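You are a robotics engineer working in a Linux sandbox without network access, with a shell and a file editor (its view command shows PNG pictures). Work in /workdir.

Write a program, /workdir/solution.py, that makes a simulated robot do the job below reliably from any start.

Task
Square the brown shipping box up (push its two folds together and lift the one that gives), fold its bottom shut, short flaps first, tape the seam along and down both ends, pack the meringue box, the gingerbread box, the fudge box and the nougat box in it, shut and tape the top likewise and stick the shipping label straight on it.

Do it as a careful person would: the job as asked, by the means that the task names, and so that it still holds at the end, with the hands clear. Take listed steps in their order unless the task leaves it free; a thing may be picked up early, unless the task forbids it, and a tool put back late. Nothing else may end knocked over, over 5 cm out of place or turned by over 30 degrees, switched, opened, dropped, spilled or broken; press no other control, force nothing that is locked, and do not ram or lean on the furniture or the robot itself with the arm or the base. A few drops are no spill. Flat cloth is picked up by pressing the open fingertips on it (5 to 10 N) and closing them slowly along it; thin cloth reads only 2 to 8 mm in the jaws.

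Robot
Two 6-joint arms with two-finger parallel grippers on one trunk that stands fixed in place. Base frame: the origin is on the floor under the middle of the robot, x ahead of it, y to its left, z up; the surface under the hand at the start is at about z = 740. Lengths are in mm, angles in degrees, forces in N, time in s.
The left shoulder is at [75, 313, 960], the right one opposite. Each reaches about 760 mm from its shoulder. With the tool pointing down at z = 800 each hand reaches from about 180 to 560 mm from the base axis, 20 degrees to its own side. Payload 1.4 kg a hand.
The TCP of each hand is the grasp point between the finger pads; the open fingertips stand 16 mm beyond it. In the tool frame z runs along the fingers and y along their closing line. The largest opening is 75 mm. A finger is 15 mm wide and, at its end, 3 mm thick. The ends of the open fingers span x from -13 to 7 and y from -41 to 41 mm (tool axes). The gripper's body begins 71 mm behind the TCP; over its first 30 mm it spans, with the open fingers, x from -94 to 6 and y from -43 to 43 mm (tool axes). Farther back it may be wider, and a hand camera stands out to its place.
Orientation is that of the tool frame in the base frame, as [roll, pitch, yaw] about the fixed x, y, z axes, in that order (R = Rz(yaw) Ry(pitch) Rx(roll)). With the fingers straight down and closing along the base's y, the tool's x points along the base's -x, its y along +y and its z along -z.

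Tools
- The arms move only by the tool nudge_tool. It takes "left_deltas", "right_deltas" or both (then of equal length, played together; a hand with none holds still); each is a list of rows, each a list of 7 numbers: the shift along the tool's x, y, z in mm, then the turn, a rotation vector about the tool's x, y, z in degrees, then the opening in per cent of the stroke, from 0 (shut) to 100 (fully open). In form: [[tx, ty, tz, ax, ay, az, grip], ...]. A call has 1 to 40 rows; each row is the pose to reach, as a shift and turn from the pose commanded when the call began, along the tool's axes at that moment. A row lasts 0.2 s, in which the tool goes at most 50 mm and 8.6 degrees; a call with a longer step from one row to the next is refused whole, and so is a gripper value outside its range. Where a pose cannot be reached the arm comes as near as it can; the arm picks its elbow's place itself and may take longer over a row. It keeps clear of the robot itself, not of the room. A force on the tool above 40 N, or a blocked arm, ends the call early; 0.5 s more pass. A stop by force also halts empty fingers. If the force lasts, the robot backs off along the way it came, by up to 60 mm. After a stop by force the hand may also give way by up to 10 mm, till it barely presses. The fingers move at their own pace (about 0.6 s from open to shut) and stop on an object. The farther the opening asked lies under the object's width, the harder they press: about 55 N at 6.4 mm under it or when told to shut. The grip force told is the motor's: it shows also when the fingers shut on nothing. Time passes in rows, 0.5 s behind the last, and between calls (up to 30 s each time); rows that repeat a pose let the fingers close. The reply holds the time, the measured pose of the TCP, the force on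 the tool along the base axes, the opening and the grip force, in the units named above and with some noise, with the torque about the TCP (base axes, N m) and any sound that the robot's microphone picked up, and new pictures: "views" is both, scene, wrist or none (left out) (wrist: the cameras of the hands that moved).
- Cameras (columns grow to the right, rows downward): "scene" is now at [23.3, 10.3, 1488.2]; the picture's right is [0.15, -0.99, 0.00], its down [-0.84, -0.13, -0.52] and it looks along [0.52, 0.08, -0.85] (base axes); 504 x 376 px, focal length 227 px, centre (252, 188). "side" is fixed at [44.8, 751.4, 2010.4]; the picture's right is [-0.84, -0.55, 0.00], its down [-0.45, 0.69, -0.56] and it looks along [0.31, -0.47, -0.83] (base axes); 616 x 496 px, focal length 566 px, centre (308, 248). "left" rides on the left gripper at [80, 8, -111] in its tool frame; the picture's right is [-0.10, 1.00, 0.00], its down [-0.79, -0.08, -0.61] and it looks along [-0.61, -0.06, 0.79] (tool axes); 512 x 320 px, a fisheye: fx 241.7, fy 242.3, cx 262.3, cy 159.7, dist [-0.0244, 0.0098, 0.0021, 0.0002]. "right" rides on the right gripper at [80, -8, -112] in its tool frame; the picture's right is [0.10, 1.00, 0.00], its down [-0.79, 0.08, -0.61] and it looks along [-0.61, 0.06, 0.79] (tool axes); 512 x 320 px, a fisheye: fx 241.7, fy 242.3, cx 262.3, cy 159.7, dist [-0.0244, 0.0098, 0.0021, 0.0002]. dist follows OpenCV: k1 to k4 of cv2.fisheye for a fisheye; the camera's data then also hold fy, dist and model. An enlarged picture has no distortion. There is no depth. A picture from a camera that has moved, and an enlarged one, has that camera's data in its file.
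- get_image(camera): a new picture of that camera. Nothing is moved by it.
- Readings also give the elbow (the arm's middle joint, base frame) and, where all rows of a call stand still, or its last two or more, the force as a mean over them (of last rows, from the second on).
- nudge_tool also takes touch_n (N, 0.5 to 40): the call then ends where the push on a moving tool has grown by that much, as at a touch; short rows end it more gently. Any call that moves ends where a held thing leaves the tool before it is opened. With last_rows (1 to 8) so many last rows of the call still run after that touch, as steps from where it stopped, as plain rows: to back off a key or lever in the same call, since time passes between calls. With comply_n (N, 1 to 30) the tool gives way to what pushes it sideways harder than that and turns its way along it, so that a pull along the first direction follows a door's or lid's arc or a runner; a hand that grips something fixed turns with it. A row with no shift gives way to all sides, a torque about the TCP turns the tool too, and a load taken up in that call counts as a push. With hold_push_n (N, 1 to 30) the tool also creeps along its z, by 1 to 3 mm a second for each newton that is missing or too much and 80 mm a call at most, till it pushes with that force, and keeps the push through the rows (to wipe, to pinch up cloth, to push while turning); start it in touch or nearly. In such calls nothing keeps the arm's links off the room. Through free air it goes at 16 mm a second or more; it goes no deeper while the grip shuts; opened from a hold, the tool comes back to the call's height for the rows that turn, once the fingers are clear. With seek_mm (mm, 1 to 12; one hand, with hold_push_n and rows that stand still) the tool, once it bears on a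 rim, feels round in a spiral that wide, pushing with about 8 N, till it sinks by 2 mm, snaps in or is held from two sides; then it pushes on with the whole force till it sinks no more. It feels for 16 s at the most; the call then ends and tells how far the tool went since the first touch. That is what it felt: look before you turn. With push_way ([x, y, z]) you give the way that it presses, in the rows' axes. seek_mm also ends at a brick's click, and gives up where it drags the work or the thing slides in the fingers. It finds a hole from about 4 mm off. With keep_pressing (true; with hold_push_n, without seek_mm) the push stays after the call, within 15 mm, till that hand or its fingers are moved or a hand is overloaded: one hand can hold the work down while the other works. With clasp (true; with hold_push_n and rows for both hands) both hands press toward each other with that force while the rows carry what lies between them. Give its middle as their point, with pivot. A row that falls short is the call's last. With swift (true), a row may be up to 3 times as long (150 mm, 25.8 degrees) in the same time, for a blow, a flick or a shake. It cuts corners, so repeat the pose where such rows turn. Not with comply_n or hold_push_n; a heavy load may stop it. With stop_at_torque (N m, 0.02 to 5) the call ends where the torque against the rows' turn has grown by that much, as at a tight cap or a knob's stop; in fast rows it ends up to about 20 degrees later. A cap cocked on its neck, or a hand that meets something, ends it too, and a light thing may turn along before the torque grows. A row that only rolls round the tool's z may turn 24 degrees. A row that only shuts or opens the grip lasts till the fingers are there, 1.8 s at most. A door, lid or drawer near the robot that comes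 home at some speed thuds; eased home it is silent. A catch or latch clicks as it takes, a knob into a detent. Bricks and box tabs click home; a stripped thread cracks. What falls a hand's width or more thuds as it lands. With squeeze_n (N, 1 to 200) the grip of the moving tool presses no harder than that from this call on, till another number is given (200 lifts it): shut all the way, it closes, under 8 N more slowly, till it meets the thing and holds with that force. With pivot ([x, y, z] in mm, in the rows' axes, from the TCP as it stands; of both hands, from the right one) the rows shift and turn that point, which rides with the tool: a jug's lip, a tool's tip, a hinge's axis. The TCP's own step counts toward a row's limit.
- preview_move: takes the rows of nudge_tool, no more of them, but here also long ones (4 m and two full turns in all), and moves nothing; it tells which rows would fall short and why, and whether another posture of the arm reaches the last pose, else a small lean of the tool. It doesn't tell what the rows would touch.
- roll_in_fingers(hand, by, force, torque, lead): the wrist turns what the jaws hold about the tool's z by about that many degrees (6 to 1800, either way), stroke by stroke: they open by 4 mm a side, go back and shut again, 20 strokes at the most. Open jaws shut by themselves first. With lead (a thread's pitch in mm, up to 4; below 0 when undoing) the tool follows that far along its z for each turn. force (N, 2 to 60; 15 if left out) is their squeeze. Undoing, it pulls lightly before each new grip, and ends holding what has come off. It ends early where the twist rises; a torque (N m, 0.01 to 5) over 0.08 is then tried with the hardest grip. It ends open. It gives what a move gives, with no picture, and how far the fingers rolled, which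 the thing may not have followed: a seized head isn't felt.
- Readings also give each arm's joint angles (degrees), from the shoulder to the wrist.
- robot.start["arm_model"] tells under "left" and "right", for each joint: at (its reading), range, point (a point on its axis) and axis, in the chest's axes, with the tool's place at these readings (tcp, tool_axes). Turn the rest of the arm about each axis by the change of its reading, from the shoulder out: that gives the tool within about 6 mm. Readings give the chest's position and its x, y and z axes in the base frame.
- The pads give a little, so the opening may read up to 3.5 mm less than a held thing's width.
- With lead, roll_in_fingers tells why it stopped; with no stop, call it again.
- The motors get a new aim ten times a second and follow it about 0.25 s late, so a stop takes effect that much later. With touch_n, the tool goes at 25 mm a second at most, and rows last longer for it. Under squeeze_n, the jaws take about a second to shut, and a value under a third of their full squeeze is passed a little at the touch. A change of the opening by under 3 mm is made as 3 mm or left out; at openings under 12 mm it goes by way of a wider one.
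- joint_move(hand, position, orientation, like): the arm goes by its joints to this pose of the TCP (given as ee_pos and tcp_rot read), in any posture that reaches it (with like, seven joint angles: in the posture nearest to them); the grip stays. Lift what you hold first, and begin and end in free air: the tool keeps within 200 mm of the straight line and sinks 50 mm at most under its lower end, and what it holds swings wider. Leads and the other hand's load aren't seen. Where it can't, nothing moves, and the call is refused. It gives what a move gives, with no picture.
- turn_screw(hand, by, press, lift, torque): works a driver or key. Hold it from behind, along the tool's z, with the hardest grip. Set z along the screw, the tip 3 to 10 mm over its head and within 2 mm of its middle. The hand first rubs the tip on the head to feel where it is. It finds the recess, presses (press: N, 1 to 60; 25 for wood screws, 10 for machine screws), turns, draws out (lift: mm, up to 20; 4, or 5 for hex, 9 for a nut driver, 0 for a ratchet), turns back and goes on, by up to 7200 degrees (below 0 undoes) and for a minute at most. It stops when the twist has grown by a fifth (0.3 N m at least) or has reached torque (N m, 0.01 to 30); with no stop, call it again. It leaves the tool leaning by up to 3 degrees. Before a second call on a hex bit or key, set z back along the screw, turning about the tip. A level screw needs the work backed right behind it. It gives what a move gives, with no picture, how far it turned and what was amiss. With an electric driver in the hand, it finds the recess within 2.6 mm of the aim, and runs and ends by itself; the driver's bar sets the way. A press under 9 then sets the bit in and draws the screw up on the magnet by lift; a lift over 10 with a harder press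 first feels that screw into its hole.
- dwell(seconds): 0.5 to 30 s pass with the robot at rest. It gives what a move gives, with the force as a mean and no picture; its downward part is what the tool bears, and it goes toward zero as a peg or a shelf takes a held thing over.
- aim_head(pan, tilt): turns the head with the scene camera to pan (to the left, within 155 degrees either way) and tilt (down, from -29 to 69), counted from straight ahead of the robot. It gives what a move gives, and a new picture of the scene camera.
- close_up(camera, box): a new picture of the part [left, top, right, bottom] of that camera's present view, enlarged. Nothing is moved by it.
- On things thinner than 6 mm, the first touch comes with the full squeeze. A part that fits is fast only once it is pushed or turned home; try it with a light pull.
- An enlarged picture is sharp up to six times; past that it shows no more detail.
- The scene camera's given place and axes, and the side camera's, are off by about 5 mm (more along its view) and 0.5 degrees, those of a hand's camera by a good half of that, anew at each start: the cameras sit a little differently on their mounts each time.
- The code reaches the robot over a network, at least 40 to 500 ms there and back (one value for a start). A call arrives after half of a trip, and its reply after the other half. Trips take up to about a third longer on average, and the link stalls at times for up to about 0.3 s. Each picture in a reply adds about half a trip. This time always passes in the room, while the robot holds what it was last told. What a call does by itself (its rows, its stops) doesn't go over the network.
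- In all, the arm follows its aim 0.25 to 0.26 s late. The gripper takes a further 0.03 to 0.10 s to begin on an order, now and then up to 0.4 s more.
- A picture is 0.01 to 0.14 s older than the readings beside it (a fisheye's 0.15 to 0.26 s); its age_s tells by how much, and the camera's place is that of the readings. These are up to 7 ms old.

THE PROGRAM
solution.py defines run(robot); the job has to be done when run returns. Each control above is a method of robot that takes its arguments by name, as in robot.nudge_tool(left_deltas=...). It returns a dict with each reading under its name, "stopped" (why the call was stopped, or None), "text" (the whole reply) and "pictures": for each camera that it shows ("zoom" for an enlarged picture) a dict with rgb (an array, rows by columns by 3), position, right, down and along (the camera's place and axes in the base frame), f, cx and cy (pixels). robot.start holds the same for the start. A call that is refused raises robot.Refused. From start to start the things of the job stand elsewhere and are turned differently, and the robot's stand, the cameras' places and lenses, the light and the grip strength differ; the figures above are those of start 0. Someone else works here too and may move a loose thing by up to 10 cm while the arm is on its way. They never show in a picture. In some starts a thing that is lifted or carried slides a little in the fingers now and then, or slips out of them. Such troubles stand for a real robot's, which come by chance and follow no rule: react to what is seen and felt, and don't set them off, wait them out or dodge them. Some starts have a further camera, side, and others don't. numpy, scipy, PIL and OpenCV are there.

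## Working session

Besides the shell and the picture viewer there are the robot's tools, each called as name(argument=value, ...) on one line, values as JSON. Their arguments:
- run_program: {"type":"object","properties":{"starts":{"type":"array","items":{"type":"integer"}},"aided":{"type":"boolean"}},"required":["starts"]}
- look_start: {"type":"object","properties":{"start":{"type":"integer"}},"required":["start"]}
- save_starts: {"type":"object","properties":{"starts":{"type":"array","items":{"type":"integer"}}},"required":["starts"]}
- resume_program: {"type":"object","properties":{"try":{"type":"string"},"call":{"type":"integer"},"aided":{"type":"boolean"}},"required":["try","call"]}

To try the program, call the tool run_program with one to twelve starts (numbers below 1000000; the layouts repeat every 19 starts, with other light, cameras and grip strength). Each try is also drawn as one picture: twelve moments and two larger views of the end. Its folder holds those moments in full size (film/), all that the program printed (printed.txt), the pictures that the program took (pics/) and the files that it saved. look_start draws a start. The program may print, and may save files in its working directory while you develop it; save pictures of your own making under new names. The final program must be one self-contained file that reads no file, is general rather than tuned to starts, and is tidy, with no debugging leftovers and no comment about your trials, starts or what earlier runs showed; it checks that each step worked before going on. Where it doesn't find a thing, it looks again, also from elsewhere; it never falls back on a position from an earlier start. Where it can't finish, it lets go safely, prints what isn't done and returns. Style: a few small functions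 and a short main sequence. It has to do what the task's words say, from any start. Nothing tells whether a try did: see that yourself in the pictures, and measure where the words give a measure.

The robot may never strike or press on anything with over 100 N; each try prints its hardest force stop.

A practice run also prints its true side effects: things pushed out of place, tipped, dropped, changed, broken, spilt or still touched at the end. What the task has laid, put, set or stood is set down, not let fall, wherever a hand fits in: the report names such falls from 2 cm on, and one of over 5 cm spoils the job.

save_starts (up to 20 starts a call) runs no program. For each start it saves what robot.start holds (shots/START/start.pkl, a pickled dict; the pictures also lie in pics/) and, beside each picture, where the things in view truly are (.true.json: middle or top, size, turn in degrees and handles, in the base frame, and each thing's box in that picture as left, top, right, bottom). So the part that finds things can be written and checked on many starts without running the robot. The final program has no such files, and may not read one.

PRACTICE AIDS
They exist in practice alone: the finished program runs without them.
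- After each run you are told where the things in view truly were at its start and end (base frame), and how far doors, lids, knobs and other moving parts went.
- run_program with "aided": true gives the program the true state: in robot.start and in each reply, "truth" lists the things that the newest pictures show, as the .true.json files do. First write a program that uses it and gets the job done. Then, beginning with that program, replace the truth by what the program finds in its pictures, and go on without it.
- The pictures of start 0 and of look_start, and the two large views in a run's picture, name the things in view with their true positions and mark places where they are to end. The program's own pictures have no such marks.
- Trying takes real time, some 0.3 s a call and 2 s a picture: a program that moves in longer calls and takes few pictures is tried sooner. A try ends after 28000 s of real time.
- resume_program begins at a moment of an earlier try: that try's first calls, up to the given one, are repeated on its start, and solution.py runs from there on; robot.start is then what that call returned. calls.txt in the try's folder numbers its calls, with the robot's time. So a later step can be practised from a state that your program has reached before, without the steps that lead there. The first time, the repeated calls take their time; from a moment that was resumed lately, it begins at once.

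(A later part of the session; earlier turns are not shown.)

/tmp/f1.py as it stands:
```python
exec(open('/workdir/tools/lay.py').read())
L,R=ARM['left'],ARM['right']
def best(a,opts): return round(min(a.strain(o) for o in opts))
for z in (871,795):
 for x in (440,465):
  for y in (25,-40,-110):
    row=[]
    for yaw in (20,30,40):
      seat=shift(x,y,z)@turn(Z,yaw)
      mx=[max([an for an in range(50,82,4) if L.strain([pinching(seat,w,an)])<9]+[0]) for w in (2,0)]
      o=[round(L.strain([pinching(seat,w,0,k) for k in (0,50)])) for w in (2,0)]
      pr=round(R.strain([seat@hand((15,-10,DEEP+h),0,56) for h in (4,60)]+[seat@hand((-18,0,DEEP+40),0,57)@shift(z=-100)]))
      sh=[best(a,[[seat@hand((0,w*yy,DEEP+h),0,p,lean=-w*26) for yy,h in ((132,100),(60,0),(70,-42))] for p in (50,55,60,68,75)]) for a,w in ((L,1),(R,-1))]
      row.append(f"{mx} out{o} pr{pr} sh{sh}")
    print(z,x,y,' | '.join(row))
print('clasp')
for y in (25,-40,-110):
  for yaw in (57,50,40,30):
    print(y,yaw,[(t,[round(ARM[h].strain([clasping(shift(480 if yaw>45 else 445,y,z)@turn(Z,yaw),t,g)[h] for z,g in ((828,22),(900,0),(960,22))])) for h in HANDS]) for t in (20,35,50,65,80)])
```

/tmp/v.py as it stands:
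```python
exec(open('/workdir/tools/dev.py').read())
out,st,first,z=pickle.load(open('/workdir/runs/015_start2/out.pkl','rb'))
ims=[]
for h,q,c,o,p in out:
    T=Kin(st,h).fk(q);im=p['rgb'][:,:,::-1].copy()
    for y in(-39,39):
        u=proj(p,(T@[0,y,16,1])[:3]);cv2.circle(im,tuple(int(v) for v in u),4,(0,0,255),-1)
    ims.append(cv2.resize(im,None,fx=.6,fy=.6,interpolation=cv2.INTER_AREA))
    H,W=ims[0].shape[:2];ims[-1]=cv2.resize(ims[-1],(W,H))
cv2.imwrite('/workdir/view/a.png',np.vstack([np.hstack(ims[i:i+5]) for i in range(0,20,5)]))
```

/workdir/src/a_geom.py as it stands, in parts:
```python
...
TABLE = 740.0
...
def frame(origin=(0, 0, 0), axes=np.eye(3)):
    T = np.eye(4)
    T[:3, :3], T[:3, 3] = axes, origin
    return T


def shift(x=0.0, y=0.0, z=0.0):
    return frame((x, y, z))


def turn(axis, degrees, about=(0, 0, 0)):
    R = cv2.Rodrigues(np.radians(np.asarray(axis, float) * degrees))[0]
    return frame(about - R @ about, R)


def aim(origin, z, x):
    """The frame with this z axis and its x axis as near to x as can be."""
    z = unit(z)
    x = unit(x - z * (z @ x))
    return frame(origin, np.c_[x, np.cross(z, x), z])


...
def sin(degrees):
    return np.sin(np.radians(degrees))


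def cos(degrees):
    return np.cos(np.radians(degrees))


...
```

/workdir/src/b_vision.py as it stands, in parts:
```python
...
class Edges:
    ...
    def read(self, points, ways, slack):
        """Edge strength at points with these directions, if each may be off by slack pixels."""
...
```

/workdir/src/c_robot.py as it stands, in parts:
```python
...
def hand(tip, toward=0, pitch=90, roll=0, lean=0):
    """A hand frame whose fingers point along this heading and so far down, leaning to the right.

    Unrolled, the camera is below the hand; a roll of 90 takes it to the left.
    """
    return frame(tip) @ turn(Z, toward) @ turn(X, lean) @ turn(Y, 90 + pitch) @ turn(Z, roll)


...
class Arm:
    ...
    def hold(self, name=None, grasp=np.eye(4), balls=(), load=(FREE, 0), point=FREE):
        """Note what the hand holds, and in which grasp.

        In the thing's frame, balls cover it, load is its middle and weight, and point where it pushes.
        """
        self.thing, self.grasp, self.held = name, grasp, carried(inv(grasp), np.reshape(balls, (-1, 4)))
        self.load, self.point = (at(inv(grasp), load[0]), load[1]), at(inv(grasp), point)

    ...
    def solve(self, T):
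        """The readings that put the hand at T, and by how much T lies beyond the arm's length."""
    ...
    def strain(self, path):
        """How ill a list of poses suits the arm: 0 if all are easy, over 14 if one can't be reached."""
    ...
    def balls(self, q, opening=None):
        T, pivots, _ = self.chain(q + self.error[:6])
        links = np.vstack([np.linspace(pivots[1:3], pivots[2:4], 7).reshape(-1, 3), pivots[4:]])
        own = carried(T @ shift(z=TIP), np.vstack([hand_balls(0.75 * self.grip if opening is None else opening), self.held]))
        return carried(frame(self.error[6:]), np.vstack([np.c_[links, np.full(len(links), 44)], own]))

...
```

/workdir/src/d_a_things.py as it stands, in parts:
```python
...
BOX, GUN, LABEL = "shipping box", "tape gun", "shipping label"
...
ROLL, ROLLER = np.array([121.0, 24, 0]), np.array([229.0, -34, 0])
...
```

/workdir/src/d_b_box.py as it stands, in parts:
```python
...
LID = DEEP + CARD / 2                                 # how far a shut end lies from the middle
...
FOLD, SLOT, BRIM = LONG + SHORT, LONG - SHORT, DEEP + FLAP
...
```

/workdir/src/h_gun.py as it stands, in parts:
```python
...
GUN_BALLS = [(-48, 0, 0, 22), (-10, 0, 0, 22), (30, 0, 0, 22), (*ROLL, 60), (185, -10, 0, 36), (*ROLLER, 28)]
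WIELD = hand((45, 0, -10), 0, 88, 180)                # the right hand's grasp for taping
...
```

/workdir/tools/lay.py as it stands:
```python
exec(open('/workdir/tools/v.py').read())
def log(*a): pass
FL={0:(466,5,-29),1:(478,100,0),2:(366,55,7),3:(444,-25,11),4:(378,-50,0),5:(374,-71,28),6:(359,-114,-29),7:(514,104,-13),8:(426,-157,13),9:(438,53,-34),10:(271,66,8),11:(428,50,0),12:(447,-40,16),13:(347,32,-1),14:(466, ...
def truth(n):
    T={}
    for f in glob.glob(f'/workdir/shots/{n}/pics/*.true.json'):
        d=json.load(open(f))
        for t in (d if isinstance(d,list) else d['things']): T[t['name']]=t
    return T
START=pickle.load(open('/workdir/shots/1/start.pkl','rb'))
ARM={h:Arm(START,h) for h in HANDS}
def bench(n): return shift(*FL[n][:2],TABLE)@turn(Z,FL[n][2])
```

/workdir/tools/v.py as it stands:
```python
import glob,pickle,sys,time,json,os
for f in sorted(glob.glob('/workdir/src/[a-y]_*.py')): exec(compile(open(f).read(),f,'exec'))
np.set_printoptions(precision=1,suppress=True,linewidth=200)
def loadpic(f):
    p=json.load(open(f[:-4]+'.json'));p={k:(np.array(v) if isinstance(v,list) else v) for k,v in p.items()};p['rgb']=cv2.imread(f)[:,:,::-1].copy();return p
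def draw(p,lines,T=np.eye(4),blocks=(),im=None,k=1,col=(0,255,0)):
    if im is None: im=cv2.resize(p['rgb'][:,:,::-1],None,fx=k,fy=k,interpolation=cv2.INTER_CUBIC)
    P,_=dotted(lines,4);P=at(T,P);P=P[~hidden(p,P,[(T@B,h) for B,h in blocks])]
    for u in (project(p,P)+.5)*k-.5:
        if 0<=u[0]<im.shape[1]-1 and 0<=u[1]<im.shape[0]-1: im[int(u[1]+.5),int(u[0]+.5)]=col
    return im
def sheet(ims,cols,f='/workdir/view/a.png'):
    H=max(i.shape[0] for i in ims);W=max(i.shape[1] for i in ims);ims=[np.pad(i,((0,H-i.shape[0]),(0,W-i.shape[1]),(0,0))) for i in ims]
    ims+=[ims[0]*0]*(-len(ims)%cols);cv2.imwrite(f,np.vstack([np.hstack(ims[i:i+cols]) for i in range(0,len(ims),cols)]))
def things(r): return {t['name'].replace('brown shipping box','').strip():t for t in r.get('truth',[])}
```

```bash
cd /workdir && cat exp/f1.py; for s in 1 15 2 4; do echo "## $s"; cat runs/092_start$s/log.txt | cut -c1-200 | tail -42; done | head -120
```

```text
def exp(rig):
    side={1:'left',2:'right',4:'right',15:'left'}[NO];arm=rig.arms[side]
    V={1:[(75,72,0,6),(75,72,0,20),(75,90,0,12)],2:[(61,45,0,15),(61,58,0,15),(0,45,0,15)],4:[(0,90,0,10),(0,75,0,20),(40,82,0,12)],15:[(61,45,0,15),(0,60,90,15),(75,65,60,15)]}[NO]
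    for op,pitch,roll,N in V:
        bench,_=find_lying(rig,(3,))
        def P(x,y,z=0): return bench@hand((x+(70 if NO in(2,4) else 0),y-40,13+z),0,pitch,roll)
        rig.grip({side:op});rig.travel({side:P(0,0,60)});rig.move({side:P(0,0,12)})
        h=rig.touch({side:P(0,0)})[side]
        rig.move({side:P(0,0,h)},30,{side:-N*Z})
        log('---',op,pitch,roll,N);dev(rig,'start!')
        for x,y in((45,0),(-25,0),(0,0),(0,-45),(0,30)):
            k=0.35*N*6
            a=rig.pose(side)[:3,3];d=P(x,y,h)[:3,3]-a;d[2]=0
            rig.move({side:P(x,y,h)},40,{side:-N*Z+unit(d)*0.3*N});rig.rest()
            q=arm.read;J=arm.jacobian(q,arm.point);tau=STIFFNESS*(arm.told-arm.lead-q)
            F=np.linalg.lstsq((J.T*57.296)/np.sqrt(STIFFNESS)[:,None],tau/np.sqrt(STIFFNESS),rcond=None)[0]
            dev(rig,'go %d %d moved %s F %s!'%(x,y,rig.pose(side)[:3,3]-a,F))
        rig.ease({side:[rig.pose(side),shift(z=70)@rig.pose(side)]});rig.park()
_steps[3]=('exp',exp)
## 1
== 0 look_round call 0 t=0 16:04
search 3 [467.3  95.9 740. ] -0.2 0.48 0.91 3:1.48
search 3 [466.9  97.1 740. ] -0.1 0.51 0.86 3:1.51
search 3 [467.9  95.9 740. ] -0.2 0.49 0.91 3:1.49
camera z -7.728250400598313
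found shipping label [571.3 394.3 815. ] 179.7 0.79 0.97
found tape gun [ 386.  -219.8  769. ] -1.8 0.74 0.86
found meringue box [397.7 332.1 740. ] 10.7 0.7 0.87
found gingerbread box [390.1 503.7 740. ] 133.7 0.73 0.88
found fudge box [ 477.2 -373.   740. ] 94.2 0.52 0.89
found nougat box [650.6 421.5 740. ] -89.9 0.67 0.81
== 1 calibrate call 16 t=6 16:04
== 2 calibrate call 16 t=6 16:04
== 3 exp call 16 t=6 16:04
search 3 [464.1  95.  740. ] -0.4 0.49 0.88 3:1.49
touch -10 {'left': -0.1}
--- 75 72 0 6
#25 start! | bw=178 lw=2 rw=2 | in [433.0, 180.0, 823.0] -90.0 | tips [458.2  52.7 754.1] [ 248.5 -501.  1002.5] | F [-1  1  1] [ 2 -1 -2]
#28 go 45 0 moved [39.6  1.9 -2. ] F [ 3.6  0.1 -7.2]! | bw=178 lw=2 rw=2 | in [467.0, 180.0, 823.0] -89.0 | tips [497.8  54.6 752.1] [ 248.4 -500.9 1003. ] | F [-13   4   7] [ 1  0 -2]
#31 go -25 0 moved [-49.3   1.1   1.4] F [-3.5 -0.1 -4.7]! | bw=178 lw=2 rw=2 | in [421.0, 185.0, 824.0] -88.0 | tips [448.5  55.7 753.5] [ 248.7 -501.2 1003.4] | F [ 9 -3  4] [ 2  0 -2]
#34 go 0 0 moved [ 3.1  3.7 -1.8] F [ 3.7 -0.6 -7.6]! | bw=178 lw=2 rw=2 | in [421.0, 184.0, 826.0] -89.0 | tips [451.5  59.4 751.7] [ 248.7 -501.2 1003.4] | F [-10   5   7] [ 2 -1 -1]
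#37 go 0 -45 moved [ 10.1 -40.   -0.1] F [ 0.6 -3.1 -6.5]! | bw=178 lw=2 rw=2 | in [428.0, 160.0, 827.0] -88.0 | tips [461.6  19.4 751.6] [ 248.7 -501.2 1003.4] | F [-8 11  6] [ 1  0 -1]
#40 go 0 30 moved [ 2.9 59.3  1.6] F [ 0.1  2.8 -5.6]! | bw=178 lw=2 rw=2 | in [427.0, 216.0, 823.0] -87.0 | tips [464.5  78.7 753.3] [ 248.4 -500.8 1003.9] | F [ 6 -8  6] [ 1 -1 -1]
search 3 [462.4 133.8 740. ] 2.8 0.48 0.89 3:1.48
touch -10 {'left': -0.5}
--- 75 72 0 20
#51 start! | bw=178 lw=2 rw=2 | in [428.0, 216.0, 824.0] -87.0 | tips [456.5  93.9 750.3] [ 249.1 -501.  1005.3] | F [-1  1 15] [ 2 -2 -1]
#54 go 45 0 moved [ 5.  3. -2.] F [ 10.2   1.2 -24.2]! | bw=178 lw=2 rw=2 | in [428.0, 216.0, 825.0] -87.0 | tips [461.6  96.8 748.3] [ 249.1 -501.  1005.3] | F [-15   0  24] [ 1 -1  0]
#57 go -25 0 moved [-17.4  -4.5   0. ] F [ -7.2  -0.8 -16.9]! | bw=178 lw=2 rw=2 | in [421.0, 216.0, 823.0] -87.0 | tips [444.2  92.4 748.3] [ 249.1 -500.9 1005.3] | F [10 -1 17] [ 1 -1 -1]
#60 go 0 0 moved [8.9 4.1 1.2] F [  7.    0.5 -20.6]! | bw=178 lw=2 rw=2 | in [422.0, 216.0, 824.0] -87.0 | tips [453.1  96.5 749.5] [ 249.1 -500.9 1005.8] | F [-12   1  19] [ 1 -2 -1]
#63 go 0 -45 moved [  2.3 -30.1   0.4] F [  2.2  -7.8 -21.6]! | bw=178 lw=2 rw=2 | in [426.0, 194.0, 827.0] -86.0 | tips [455.5  66.5 749.9] [ 249.1 -500.9 1005.8] | F [-7 13 21] [ 1 -1  0]
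#66 go 0 30 moved [ 0.6 40.9 -0.4] F [  1.8   8.8 -18.5]! | bw=178 lw=2 rw=2 | in [430.0, 225.0, 823.0] -87.0 | tips [456.1 107.4 749.5] [ 248.8 -500.6 1005.7] | F [  2 -13  18] [ 1 -1 -1]
search 3 [464.4 142.  740. ] 2.3 0.48 0.89 3:1.48
touch -16 {'left': -2.2}
--- 75 90 0 12
#78 start! | bw=178 lw=2 rw=2 | in [430.0, 225.0, 824.0] -87.0 | tips [465.2 101.  749.9] [ 249.  -500.7 1006.7] | F [ 4 -1  8] [ 1 -2  0]
UNREACH 1 left 5 [21.  84.8 13.  81.  91.1 25.2]
#81 go 45 0 moved [38.6  0.3 -0.7] F [  4.3   0.8 -11.7]! | bw=178 lw=2 rw=2 | in [463.0, 224.0, 824.0] -87.0 | tips [503.7 101.2 749.2] [ 249.  -500.7 1006.7] | F [-6 -3 12] [ 1 -1  1]
#84 go -25 0 moved [-55.3   2.5   0.6] F [ -4.4  -0.5 -11.4]! | bw=178 lw=2 rw=2 | in [421.0, 230.0, 825.0] -89.0 | tips [448.5 103.7 749.7] [ 249.  -500.7 1006.7] | F [12 -2 11] [ 1 -1 -1]
#87 go 0 0 moved [ 5.5  3.  -0.3] F [  4.8  -0.7 -12.2]! | bw=178 lw=2 rw=2 | in [421.0, 228.0, 827.0] -89.0 | tips [454.  106.8 749.4] [ 249.2 -500.5 1006.7] | F [-15   3  12] [ 1 -1  0]
#90 go 0 -45 moved [ 12.2 -38.1  -0.1] F [  0.9  -5.1 -12.1]! | bw=178 lw=2 rw=2 | in [432.0, 202.0, 827.0] -89.0 | tips [466.2  68.6 749.3] [ 249.2 -500.5 1006.7] | F [-12  11  11] [ 1 -1  0]
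#93 go 0 30 moved [ 0.6 34.7  2.6] F [  0.6   8.3 -11. ]! | bw=178 lw=2 rw=2 | in [430.0, 228.0, 823.0] -89.0 | tips [466.7 103.4 751.9] [ 249.2 -500.4 1007.1] | F [  6 -13  11] [ 1 -1  0]
## 15
== 0 look_round call 0 t=0 16:04
search 3 [425.6  58.  740. ] -0.3 0.49 0.94 3:1.49
camera z -2.8364099184199176
found shipping label [532.7 357.8 815. ] 179.9 0.82 0.97
found tape gun [ 345.9 -256.2  769. ] -1.9 0.79 0.83
found meringue box [404.8 498.5 740. ] 167.2 0.67 0.86
found gingerbread box [438.5 328.  740. ] 116.3 0.71 0.82
found fudge box [ 381.8 -414.3  740. ] 7.2 0.57 0.83
found nougat box [610.1 382.4 740. ] 90.5 0.63 0.81
== 1 calibrate call 14 t=5 16:04
== 2 calibrate call 14 t=5 16:04
== 3 exp call 14 t=5 16:04
search 3 [424.4  57.7 740. ] -0.3 0.49 0.93 3:1.49
touch -10 {'left': 6.3}
--- 61 45 0 15
#23 start! | bw=178 lw=2 rw=2 | in [384.0, 127.0, 826.0] -90.0 | tips [423.2  23.  755.5] [ 261.2 -482.6 1000.1] | F [ 3 -3 10] [-1 -1 -2]
#26 go 45 0 moved [53.6 -0.6 -0.6] F [ -0.7   0.1 -10. ]! | bw=178 lw=2 rw=2 | in [385.0, 129.0, 824.0] -90.0 | tips [476.8  22.5 754.9] [ 261.2 -482.6 1000.1] | F [-4  3 11] [ 1  1 -2]
#29 go -25 0 moved [-83.6  -4.4  -1.1] F [ -4.    0.2 -14. ]! | bw=178 lw=2 rw=2 | in [387.0, 136.0, 824.0] -94.0 | tips [393.2  18.1 753.8] [ 261.5 -482.7 1001.1] | F [ 6 -3 12] [ 0  0 -3]
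#32 go 0 0 moved [16.9 -0.4  1.4] F [  9.   -0.4 -18.5]! | bw=178 lw=2 rw=2 | in [398.0, 133.0, 827.0] -94.0 | tips [410.1  17.7 755.1] [ 261.5 -482.7 1001.1] | F [-11   3  20] [ 1  0 -3]
#35 go 0 -45 moved [ 14.7 -35.    0.7] F [  0.5  -5.2 -14.5]! | bw=178 lw=2 rw=2 | in [410.0, 106.0, 827.0] -91.0 | tips [424.8 -17.3 755.8] [ 261.8 -483.  1001.5] | F [-3 11 16] [ 2  0 -2]
#38 go 0 30 moved [-0.1 88.2 -1.5] F [ -1.3   1.5 -14.9]! | bw=178 lw=2 rw=2 | in [410.0, 109.0, 823.0] -91.0 | tips [424.7  70.9 754.4] [ 261.5 -482.7 1001.5] | F [ 2 -2 12] [ 1  0 -3]
search 3 [449.1  36.4 740. ] -1.4 0.48 0.91 3:1.48
touch -10 {'left': 1.5}
--- 0 60 90 15
#49 start! | bw=178 lw=2 rw=2 | in [411.0, 107.0, 826.0] -91.0 | tips [443.4  -6.2 751.7] [ 261.8 -483.3 1002.9] | F [-1  2 10] [ 2 -1 -1]
#52 go 45 0 moved [33.6  0.1 -1.7] F [  8.1   0.6 -16.9]! | bw=178 lw=2 rw=2 | in [441.0, 105.0, 827.0] -91.0 | tips [477.1  -6.2 750.1] [ 261.8 -483.3 1002.9] | F [-14   4  18] [ 1 -1 -1]
#55 go -25 0 moved [-45.8   2.3   1. ] F [ -8.2   0.7 -11.3]! | bw=178 lw=2 rw=2 | in [404.0, 112.0, 827.0] -92.0 | tips [431.3  -3.9 751.1] [ 261.8 -483.1 1003.4] | F [10 -4  9] [ 0  0 -2]
#58 go 0 0 moved [6.6 3.  0.4] F [  6.9   0.1 -16.4]! | bw=178 lw=2 rw=2 | in [404.0, 112.0, 827.0] -92.0 | tips [437.9  -0.8 751.4] [ 261.8 -483.1 1003.8] | F [-11   5  16] [ 1  0 -1]
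#61 go 0 -45 moved [  0.2 -16.8  -0.1] F [  2.4  -7.7 -17.3]! | bw=178 lw=2 rw=2 | in [408.0, 101.0, 827.0] -92.0 | tips [438.2 -17.6 751.4] [ 261.8 -483.1 1003.8] | F [-7 15 17] [ 1  0 -2]
#64 go 0 30 moved [ 7.2 29.8 -1.6] F [  1.1   6.4 -12.9]! | bw=178 lw=2 rw=2 | in [414.0, 123.0, 823.0] -91.0 | tips [445.4  12.1 749.8] [ 261.8 -483.1 1003.8] | F [  0 -10  12] [ 1 -1 -1]
search 3 [452.5  50.  740. ] -1.6 0.48 0.91 3:1.48
touch -10 {'left': 13.8}
--- 75 65 60 15
#75 start! | bw=178 lw=2 rw=2 | in [414.0, 120.0, 827.0] -91.0 | tips [443.8   8.5 766.4] [ 261.7 -483.7 1004.7] | F [-2  2 11] [ 1  0 -1]
#78 go 45 0 moved [ 6.3  2.  -7.4] F [ 11.5   0.6 -19.8]! | bw=178 lw=2 rw=2 | in [414.0, 120.0, 827.0] -91.0 | tips [450.   10.5 759. ] [ 261.9 -483.4 1004.7] | F [-14   5  19] [ 1 -1  0]
#81 go -25 0 moved [-13.2  -2.8   7.4] F [ -7.1   0.1 -12.6]! | bw=178 lw=2 rw=2 | in [414.0, 120.0, 827.0] -91.0 | tips [436.8   7.7 766.4] [ 261.9 -483.4 1004.7] | F [ 9  0 14] [ 1 -1  0]
#84 go 0 0 moved [ 8.2  2.4 -1.7] F [  5.4   0.8 -15.5]! | bw=178 lw=2 rw=2 | in [414.0, 120.0, 827.0] -91.0 | tips [445.   10.1 764.7] [ 261.5 -483.1 1004.7] | F [-10   5  16] [ 0 -1  0]
#87 go 0 -45 moved [ -3.8 -10.    0.6] F [  1.4  -8.2 -17.4]! | bw=178 lw=2 rw=2 | in [414.0, 120.0, 827.0] -91.0 | tips [441.1   0.  765.3] [ 261.6 -483.1 1004.7] | F [-5 14 17] [ 1 -2  0]
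#90 go 0 30 moved [ 3.3 15.5 -1.9] F [  2.6   7.4 -13.7]! | bw=178 lw=2 rw=2 | in [414.0, 120.0, 827.0] -91.0 | tips [444.4  15.5 763.4] [ 261.6 -483.1 1004.7] | F [  1 -11  13] [ 1 -1  0]
## 2
== 0 look_round call 0 t=0 16:04
search 3 [358.8  53.7 740. ] 6.1 0.43 0.91 3:1.43
camera z 4.618429583218813
found shipping label [440.9 359.6 815. ] -19.1 0.79 0.97
found tape gun [ 322.  -228.5  769. ] -13.4 0.76 0.88
found meringue box [297.3 330.2 740. ] 20.5 0.73 0.82
found gingerbread box [306.6 451.1 740. ] 6.3 0.74 0.84
found fudge box [ 288.9 -391.2  740. ] -6.6 0.56 0.86
found nougat box [ 414.  -419.3  740. ] -127.1 0.68 0.92
== 1 calibrate call 15 t=6 16:04
== 2 calibrate call 15 t=6 16:04
== 3 exp call 15 t=6 16:04
search 3 [360.4  54.1 740. ] 6.2 0.48 0.92 3:1.48
touch -10 {'right': 1.7}
--- 61 45 0 15
#24 start! | bw=178 lw=2 rw=2 | in [312.0, 129.0, 824.0] -83.0 | tips [258.6 476.6 999.8] [432.8  20.5 752.8] | F [4 2 2] [ 3  2 11]
#27 go 45 0 moved [57.4  2.1 -1.9] F [-1.5 -0.7 -9.6]! | bw=178 lw=2 rw=2 | in [312.0, 128.0, 825.0] -83.0 | tips [ 258.6  476.6 1000.3] [490.2  22.7 750.9] | F [3 3 2] [-4 -4 12]
STOP stopped in row 9 (right hand): the arm was blocked (hand on something outside); the commanded pose is now the measured one []
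MISS exp stopped in row 9 (right hand): the arm was blocked (hand on something outside); the commanded pose is now the measured one
GAVE UP
== None withdraw call 29 t=42 16:05
#30 miss! | bw=178 lw=2 rw=2 | in [310.0, 127.0, 826.0] -84.0 | tips [ 258.7  476.5 1000.3] [417.1  22.5 755. ] | F [ 0 -1 -1] [ 0 -1  2]
## 4
== 0 look_round call 0 t=0 16:04
search 3 [373.4 -51.1 740. ] 0.6 0.49 0.93 3:1.49
camera z -3.952561111173395
found shipping label [474.3 249.4 815. ] 0.6 0.83 0.97
found tape gun [ 297.5 -367.4  769. ] -0.8 0.78 0.8
found meringue box [364.  402.5 740. ] 20.4 0.69 0.87
found gingerbread box [242.3 231.  740. ] 72.6 0.77 0.81
found fudge box [ 272.1 -542.   740. ] 150.1 0.57 0.87
found nougat box [ 382.2 -524.2  740. ] 174.1 0.68 0.91
== 1 calibrate call 15 t=6 16:04
== 2 calibrate call 15 t=6 16:04
== 3 exp call 15 t=6 16:04
search 3 [372.1 -50.7 740. ] 0.6 0.49 0.91 3:1.49
```

```bash
cd /workdir && cat tools/dry.py tools/sub.py tools/lay.py; cat tools/fake.py
```

```text
exec(open('/workdir/tools/lay.py').read())
import collections,inspect,os
GUNS={6:(389,-410,18),7:(387,-248,20),8:(486,-410,-6),9:(413,-232,-4),12:(420,-330,0),17:(505,-290,0)}
for n in range(114,124):
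    s,r,z,w,q=pickle.load(open(f'/workdir/runs/085_start{n}/out.pkl','rb'))
    if n%19 in GUNS:
        G=locate(Edges(z[2]),SHAPES[GUN].lines,spot(z[2],SHAPES[GUN])[0][0],(8,8,0,0,0,8),SHAPES[GUN].solids)[0];GUNS[n%19]=(*G[:2,3],heading(G[:3,0]))
EASEL=670
def layout(n):
    T=truth(n);L={}
    for k in SWEETS: L[k]=shift(*T[k]['centre'][:2],TABLE)@turn(Z,T[k]['yaw'])
    L[LABEL]=shift(*T[LABEL]['centre'])@turn(Z,T[LABEL]['yaw']+90)
    g=GUNS.get(n) or (*T['red tape gun']['handles'][0][:2],T['red tape gun']['yaw'])
    L[GUN]=shift(*g[:2],TABLE+29)@turn(Z,g[2]);return L
def dev(*a): pass
def unreach(*a): pass
def check(*a): pass
def confirm(*a): pass
def find(rig,name): return rig.places[name]
def find_lying(rig,skews):
    if skews==SKEWS: return rig.places[BOX],(90 if rig.erected else 3)
    if skews[0]==25: rig.erected=True
    return rig.places[BOX],skews[0]
def find_box(rig,lower,*ups):
    upper=ups[0] if len(ups)!=2 else ups[1] if ups[1] in(HALF,CREASED) else ups[0]
    S=rig.places[BOX]@shift(z=TABLE+(LID if lower==SHUT else BRIM)-rig.places[BOX][2,3])
    return rig.remember(BOX,S,None,[box_room(upper)]),upper
def see_gun(rig,side): return rig.pose(side)@inv(rig.arms[side].grasp)
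def tape_gaps(*a): return 0
def label_shows(rig,g,s): return g,0.7
class Dry(Rig):
    def __init__(s,n):
        s.robot=type('R',(),{'start':START});Rig.__init__(s,s.robot);s.erected=False;s.worst={};s.step='';s.notes=[]
        for a in s.arms.values(): a.read=a.goal=a.told=PARKED.copy()
        for k,T in layout(n).items(): s.remember(k,T,SHAPES[k])
        s.remember(BOX,bench(n),lying(3))
    def rest(s,*a): pass
    def settle(s,*a): pass
    def bear(s,p,f): s.move(p);return dict.fromkeys(p,np.eye(4))
    def touch(s,p): s.move(p);return dict.fromkeys(p,1)
    def grip(s,o,squeeze=0):
        for h,v in o.items(): s.arms[h].grip=v/.75
    def bad(s,k,v,lim):
        if v<lim:
            f=[f for f in inspect.stack(0) if 'src/' in f.filename and 'c_robot' not in f.filename][0]
            key=(s.step,k)
            if v<s.worst.get(key,(99,))[0]: s.worst[key]=(v,f'{f.function}:{f.lineno}')
    def play(s,commands,**o):
        for i in range(len(next(iter(commands.values())))):
            for h in commands: s.arms[h].read=QS[h].pop(0)
            B={h:a.balls(a.read) for h,a in s.arms.items()}
            for h in commands:
                a=s.arms[h];b=B[h]
                for k,bl in s.rooms.items():
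                    if k not in(BOX,a.thing,s.target) or 0: s.bad(h[0]+'-'+k[:3],clearance(b,bl),6)
                s.bad(h[0]+'-easel',clearance(b,[block(shift(EASEL,0,TABLE)@turn(Y,30),(0,-450,0),(300,450,300))]),0)
                s.bad(h[0]+'-trunk',clearance(b[13:],TRUNK),5)
                s.bad(h[0]+'-limit',np.minimum(a.read-a.limits[0],a.limits[1]-a.read).min(),2)
                s.bad(h[0]+'-table',(b[:,2]-b[:,3])[:len(b)-len(a.held)].min()-TABLE,-16)
            l,r=(B[h][:len(B[h])-len(s.arms[h].held)] for h in HANDS)
            s.bad('arms',(np.linalg.norm(l[:,None,:3]-r[:,:3],axis=2)-l[:,3:]-r[:,3]).min(),10)
        for h in commands: s.arms[h].told=commands[h][-1]
QS={h:[] for h in HANDS};RIG=[None]
_cmd,_solve=Arm.command,Arm.solve
def command(a,q):
    QS['left' if a is RIG[0].arms['left'] else 'right'].append(q);return _cmd(a,q)
Arm.command=command
def unreach(side,miss,*q):
    RIG[0].bad(side[0]+'-reach',-(q[1] if miss=='travel' else miss),-1)
def log(*a):
    if not isinstance(a[0],str): return
    if a[0]=='room': RIG[0].notes.append(str(a[1:]))
    if a[0]=='easiest' and a[-1]>float(os.environ.get('E',12)): RIG[0].notes.append('%s %s %.0f'%(RIG[0].step,*a[2:]))
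def dry(n,steps):
    g=RIG[0]=Dry(n)
    for i,(name,step,*a) in enumerate(STEPS):
        if i<3 or i>max(steps): continue
        g.step='%d%s'%(i,step.__name__[:6]);g.target={pack:a and a[0],stick_label:LABEL,tape:GUN,put_gun:GUN}.get(step)
        if i in steps: step(g,*a)
        else:
            if step==square_up: g.remember(BOX,g.places[BOX]@shift(y=-146),lying(90))
            elif step==pack: g.rooms.pop(a[0])
            elif step!=put_gun: g.remember(BOX,station(g,*(TAPING if step in(fold_long,tape,turn_over) else FOLDING)),None,[box_room()])
    return g
if __name__=='__main__' and len(sys.argv)>1:
    for n in eval(sys.argv[1]):
        g=dry(n,eval(sys.argv[2]) if len(sys.argv)>2 else range(30))
        print(n,'; '.join(f'{s} {k} {v:.0f} {w}' for (s,k),(v,w) in g.worst.items()),g.notes or '',flush=True)
def sub(p,*pairs):
    p='/workdir/'+p;s=open(p).read()
    for a,b in zip(pairs[::2],pairs[1::2]):
        assert a in s,(p,a)
        s=s.replace(a,b)
    open(p,'w').write(s)
exec(open('/workdir/tools/v.py').read())
def log(*a): pass
FL={0:(466,5,-29),1:(478,100,0),2:(366,55,7),3:(444,-25,11),4:(378,-50,0),5:(374,-71,28),6:(359,-114,-29),7:(514,104,-13),8:(426,-157,13),9:(438,53,-34),10:(271,66,8),11:(428,50,0),12:(447,-40,16),13:(347,32,-1),14:(466,-9,17),15:(428,50,0),16:(486,-31,-4),17:(469,-58,16),18:(378,50,0)}
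def truth(n):
    T={}
    for f in glob.glob(f'/workdir/shots/{n}/pics/*.true.json'):
        d=json.load(open(f))
        for t in (d if isinstance(d,list) else d['things']): T[t['name']]=t
    return T
START=pickle.load(open('/workdir/shots/1/start.pkl','rb'))
ARM={h:Arm(START,h) for h in HANDS}
def bench(n): return shift(*FL[n][:2],TABLE)@turn(Z,FL[n][2])
exec(open('/workdir/tools/lay.py').read())
def log(*a): print('   ',*a)
class F(Rig):
    def __init__(s,cam,pics):
        s.robot=type('R',(),{'start':START});Rig.__init__(s,s.robot);s.camera=cam;s.pics=list(pics)
        for a in s.arms.values(): a.read=PARKED.copy()
    def look(s,*a): return s.pics.pop(0) if len(s.pics)>1 else s.pics[0]
```

```bash
cd /workdir && cat > /tmp/h1.py <<'EOF'
exec(open('/workdir/tools/lay.py').read())
L,R=ARM['left'],ARM['right']
R.hold(GUN,WIELD,GUN_BALLS,((100, 8, 0), 5.3), ROLLER)
def gap(l,r): return (np.linalg.norm(l[:,None,:3]-r[:,:3],axis=2)-l[:,3:]-r[:,3]).min()
for y in (-35,25):
  seat=shift(442,y,TABLE+BRIM)@turn(Z,67);seam=seat@shift(z=LID)@turn(Z,90)
  def pose(s,z,slope): return seam @ aim((s, 0, z), Y, (-cos(slope), 0, -sin(slope))) @ frame(-ROLLER) @ R.grasp
  path=[(-126,-68,97),(-126,-13,97),(-128,20,97)]+[(s,12,np.interp(s, (-99, -20, 50, 100), (97, 72, 55, 47))) for s in(-99,-75,-51,-39,-27,-15)]
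  for pos in (72,85):
   for pitch in (45,60,66):
    T=seat@hand((0,pos,LID),-90,pitch);q=L.solve(T)[0]
    print(y,pos,pitch,round(L.strain(T)),[round(gap(L.balls(q,61),R.balls(R.solve(pose(*p))[0],22))) for p in path])
  path=[(93,12,48),(106,13,47),(140,14,47),(138,-15,47),(126,-15,47),(126,-66,47),(126,-66,59),(156,40,60)]
  for P,h,pitch,roll,lean in [((68,15),-160,45,-60,0),((68,15),-160,60,-60,0),((68,15),-160,60,0,0),((68,-30),-160,62,-60,0),((60,-70),-160,62,-60,0),((60,-70),-120,62,0,0),((60,-70),-120,62,-60,0),((30,-90),-120,62,0,0),((30,-90),-120,62,-60,0),((0,-90),-120,62,-60,0),((0,-90),-150,62,-60,0),((0,-90),-150,62,-90,0),((0,-90),-150,62,0,0)]:
    T=seat@hand((*P,LID),h,pitch,roll,lean);q=L.solve(T)[0]
    print(y,P,h,pitch,roll,round(L.strain(T)),[round(gap(L.balls(q,0),R.balls(R.solve(pose(*p))[0],22))) for p in path],[round(gap(L.balls(q,0)[:-1],R.balls(R.solve(pose(*p))[0],75)[:-6])) for p in path[:1]+path[5:6]])
EOF
python3 /tmp/h1.py
```

```text
-35 72 45 0 [182, 171, 173, 144, 120, 94, 75, 56, 39]
-35 72 60 0 [169, 166, 154, 133, 102, 65, 47, 29, 8]
-35 72 66 0 [158, 154, 142, 121, 91, 55, 37, 13, -10]
-35 85 45 0 [194, 184, 186, 157, 133, 107, 88, 69, 51]
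-35 85 60 0 [180, 178, 165, 145, 115, 78, 59, 41, 20]
-35 85 66 0 [171, 166, 153, 133, 104, 67, 49, 25, 1]
-35 (68, 15) -160 45 -60 0 [68, 77, 92, 82, 80, 74, 72, 85] [126, 154]
-35 (68, 15) -160 60 -60 0 [53, 60, 67, 61, 58, 62, 57, 62] [101, 133]
-35 (68, 15) -160 60 0 0 [17, 30, 62, 63, 52, 66, 46, 52] [86, 133]
-35 (68, -30) -160 62 -60 35 [51, 50, 48, 55, 56, 69, 59, 46] [96, 99]
-35 (60, -70) -160 62 -60 70 [45, 44, 43, 49, 50, 64, 53, 42] [93, 95]
-35 (60, -70) -120 62 0 0 [30, 31, 28, 45, 45, 63, 57, 15] [57, 84]
-35 (60, -70) -120 62 -60 0 [3, 15, 44, 37, 26, 33, 11, 41] [84, 107]
-35 (30, -90) -120 62 0 23 [1, -1, 0, 11, 13, 44, 40, -10] [42, 54]
-35 (30, -90) -120 62 -60 16 [4, 18, 22, 30, 30, 35, 10, 16] [69, 75]
-35 (0, -90) -120 62 -60 19 [2, 3, 6, 15, 16, 32, 7, -2] [51, 59]
-35 (0, -90) -150 62 -60 66 [1, 8, 12, 19, 15, 13, -7, 7] [63, 65]
-35 (0, -90) -150 62 -90 57 [-15, -2, 22, 23, 11, 21, -3, 19] [75, 74]
-35 (0, -90) -150 62 0 53 [-7, -8, -7, 5, 6, 38, 35, -16] [37, 48]
25 72 45 0 [182, 171, 173, 144, 120, 94, 75, 56, 39]
25 72 60 0 [169, 166, 154, 133, 102, 65, 47, 29, 8]
25 72 66 0 [158, 154, 142, 121, 91, 55, 37, 12, -11]
25 85 45 0 [194, 184, 186, 157, 133, 107, 88, 69, 51]
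25 85 60 0 [182, 178, 165, 145, 115, 78, 59, 41, 20]
25 85 66 0 [171, 166, 153, 133, 104, 67, 49, 24, 1]
25 (68, 15) -160 45 -60 0 [68, 73, 70, 67, 68, 69, 72, 69] [107, 123]
25 (68, 15) -160 60 -60 0 [53, 57, 56, 55, 54, 56, 57, 48] [84, 112]
25 (68, 15) -160 60 0 0 [17, 30, 45, 45, 47, 57, 46, 43] [74, 121]
25 (68, -30) -160 62 -60 23 [32, 28, 23, 29, 33, 55, 60, 23] [69, 72]
25 (60, -70) -160 62 -60 56 [24, 20, 17, 22, 25, 46, 52, 18] [66, 65]
25 (60, -70) -120 62 0 0 [30, 30, 31, 31, 32, 35, 36, 11] [43, 91]
25 (60, -70) -120 62 -60 0 [3, 15, 44, 37, 26, 33, 11, 29] [66, 101]
25 (30, -90) -120 62 0 0 [7, 4, 1, 20, 20, 23, 16, -15] [21, 60]
25 (30, -90) -120 62 -60 0 [10, 22, 18, 37, 36, 37, 19, 6] [46, 76]
25 (0, -90) -120 62 -60 0 [10, 8, 5, 25, 25, 28, 20, -10] [28, 65]
25 (0, -90) -150 62 -60 45 [-10, -11, -12, -5, -3, 24, 8, -15] [40, 37]
25 (0, -90) -150 62 -90 38 [0, -2, -2, 3, 5, 29, 18, -3] [50, 46]
25 (0, -90) -150 62 0 29 [-26, -26, -30, -16, -15, 15, 9, -36] [20, 22]
```

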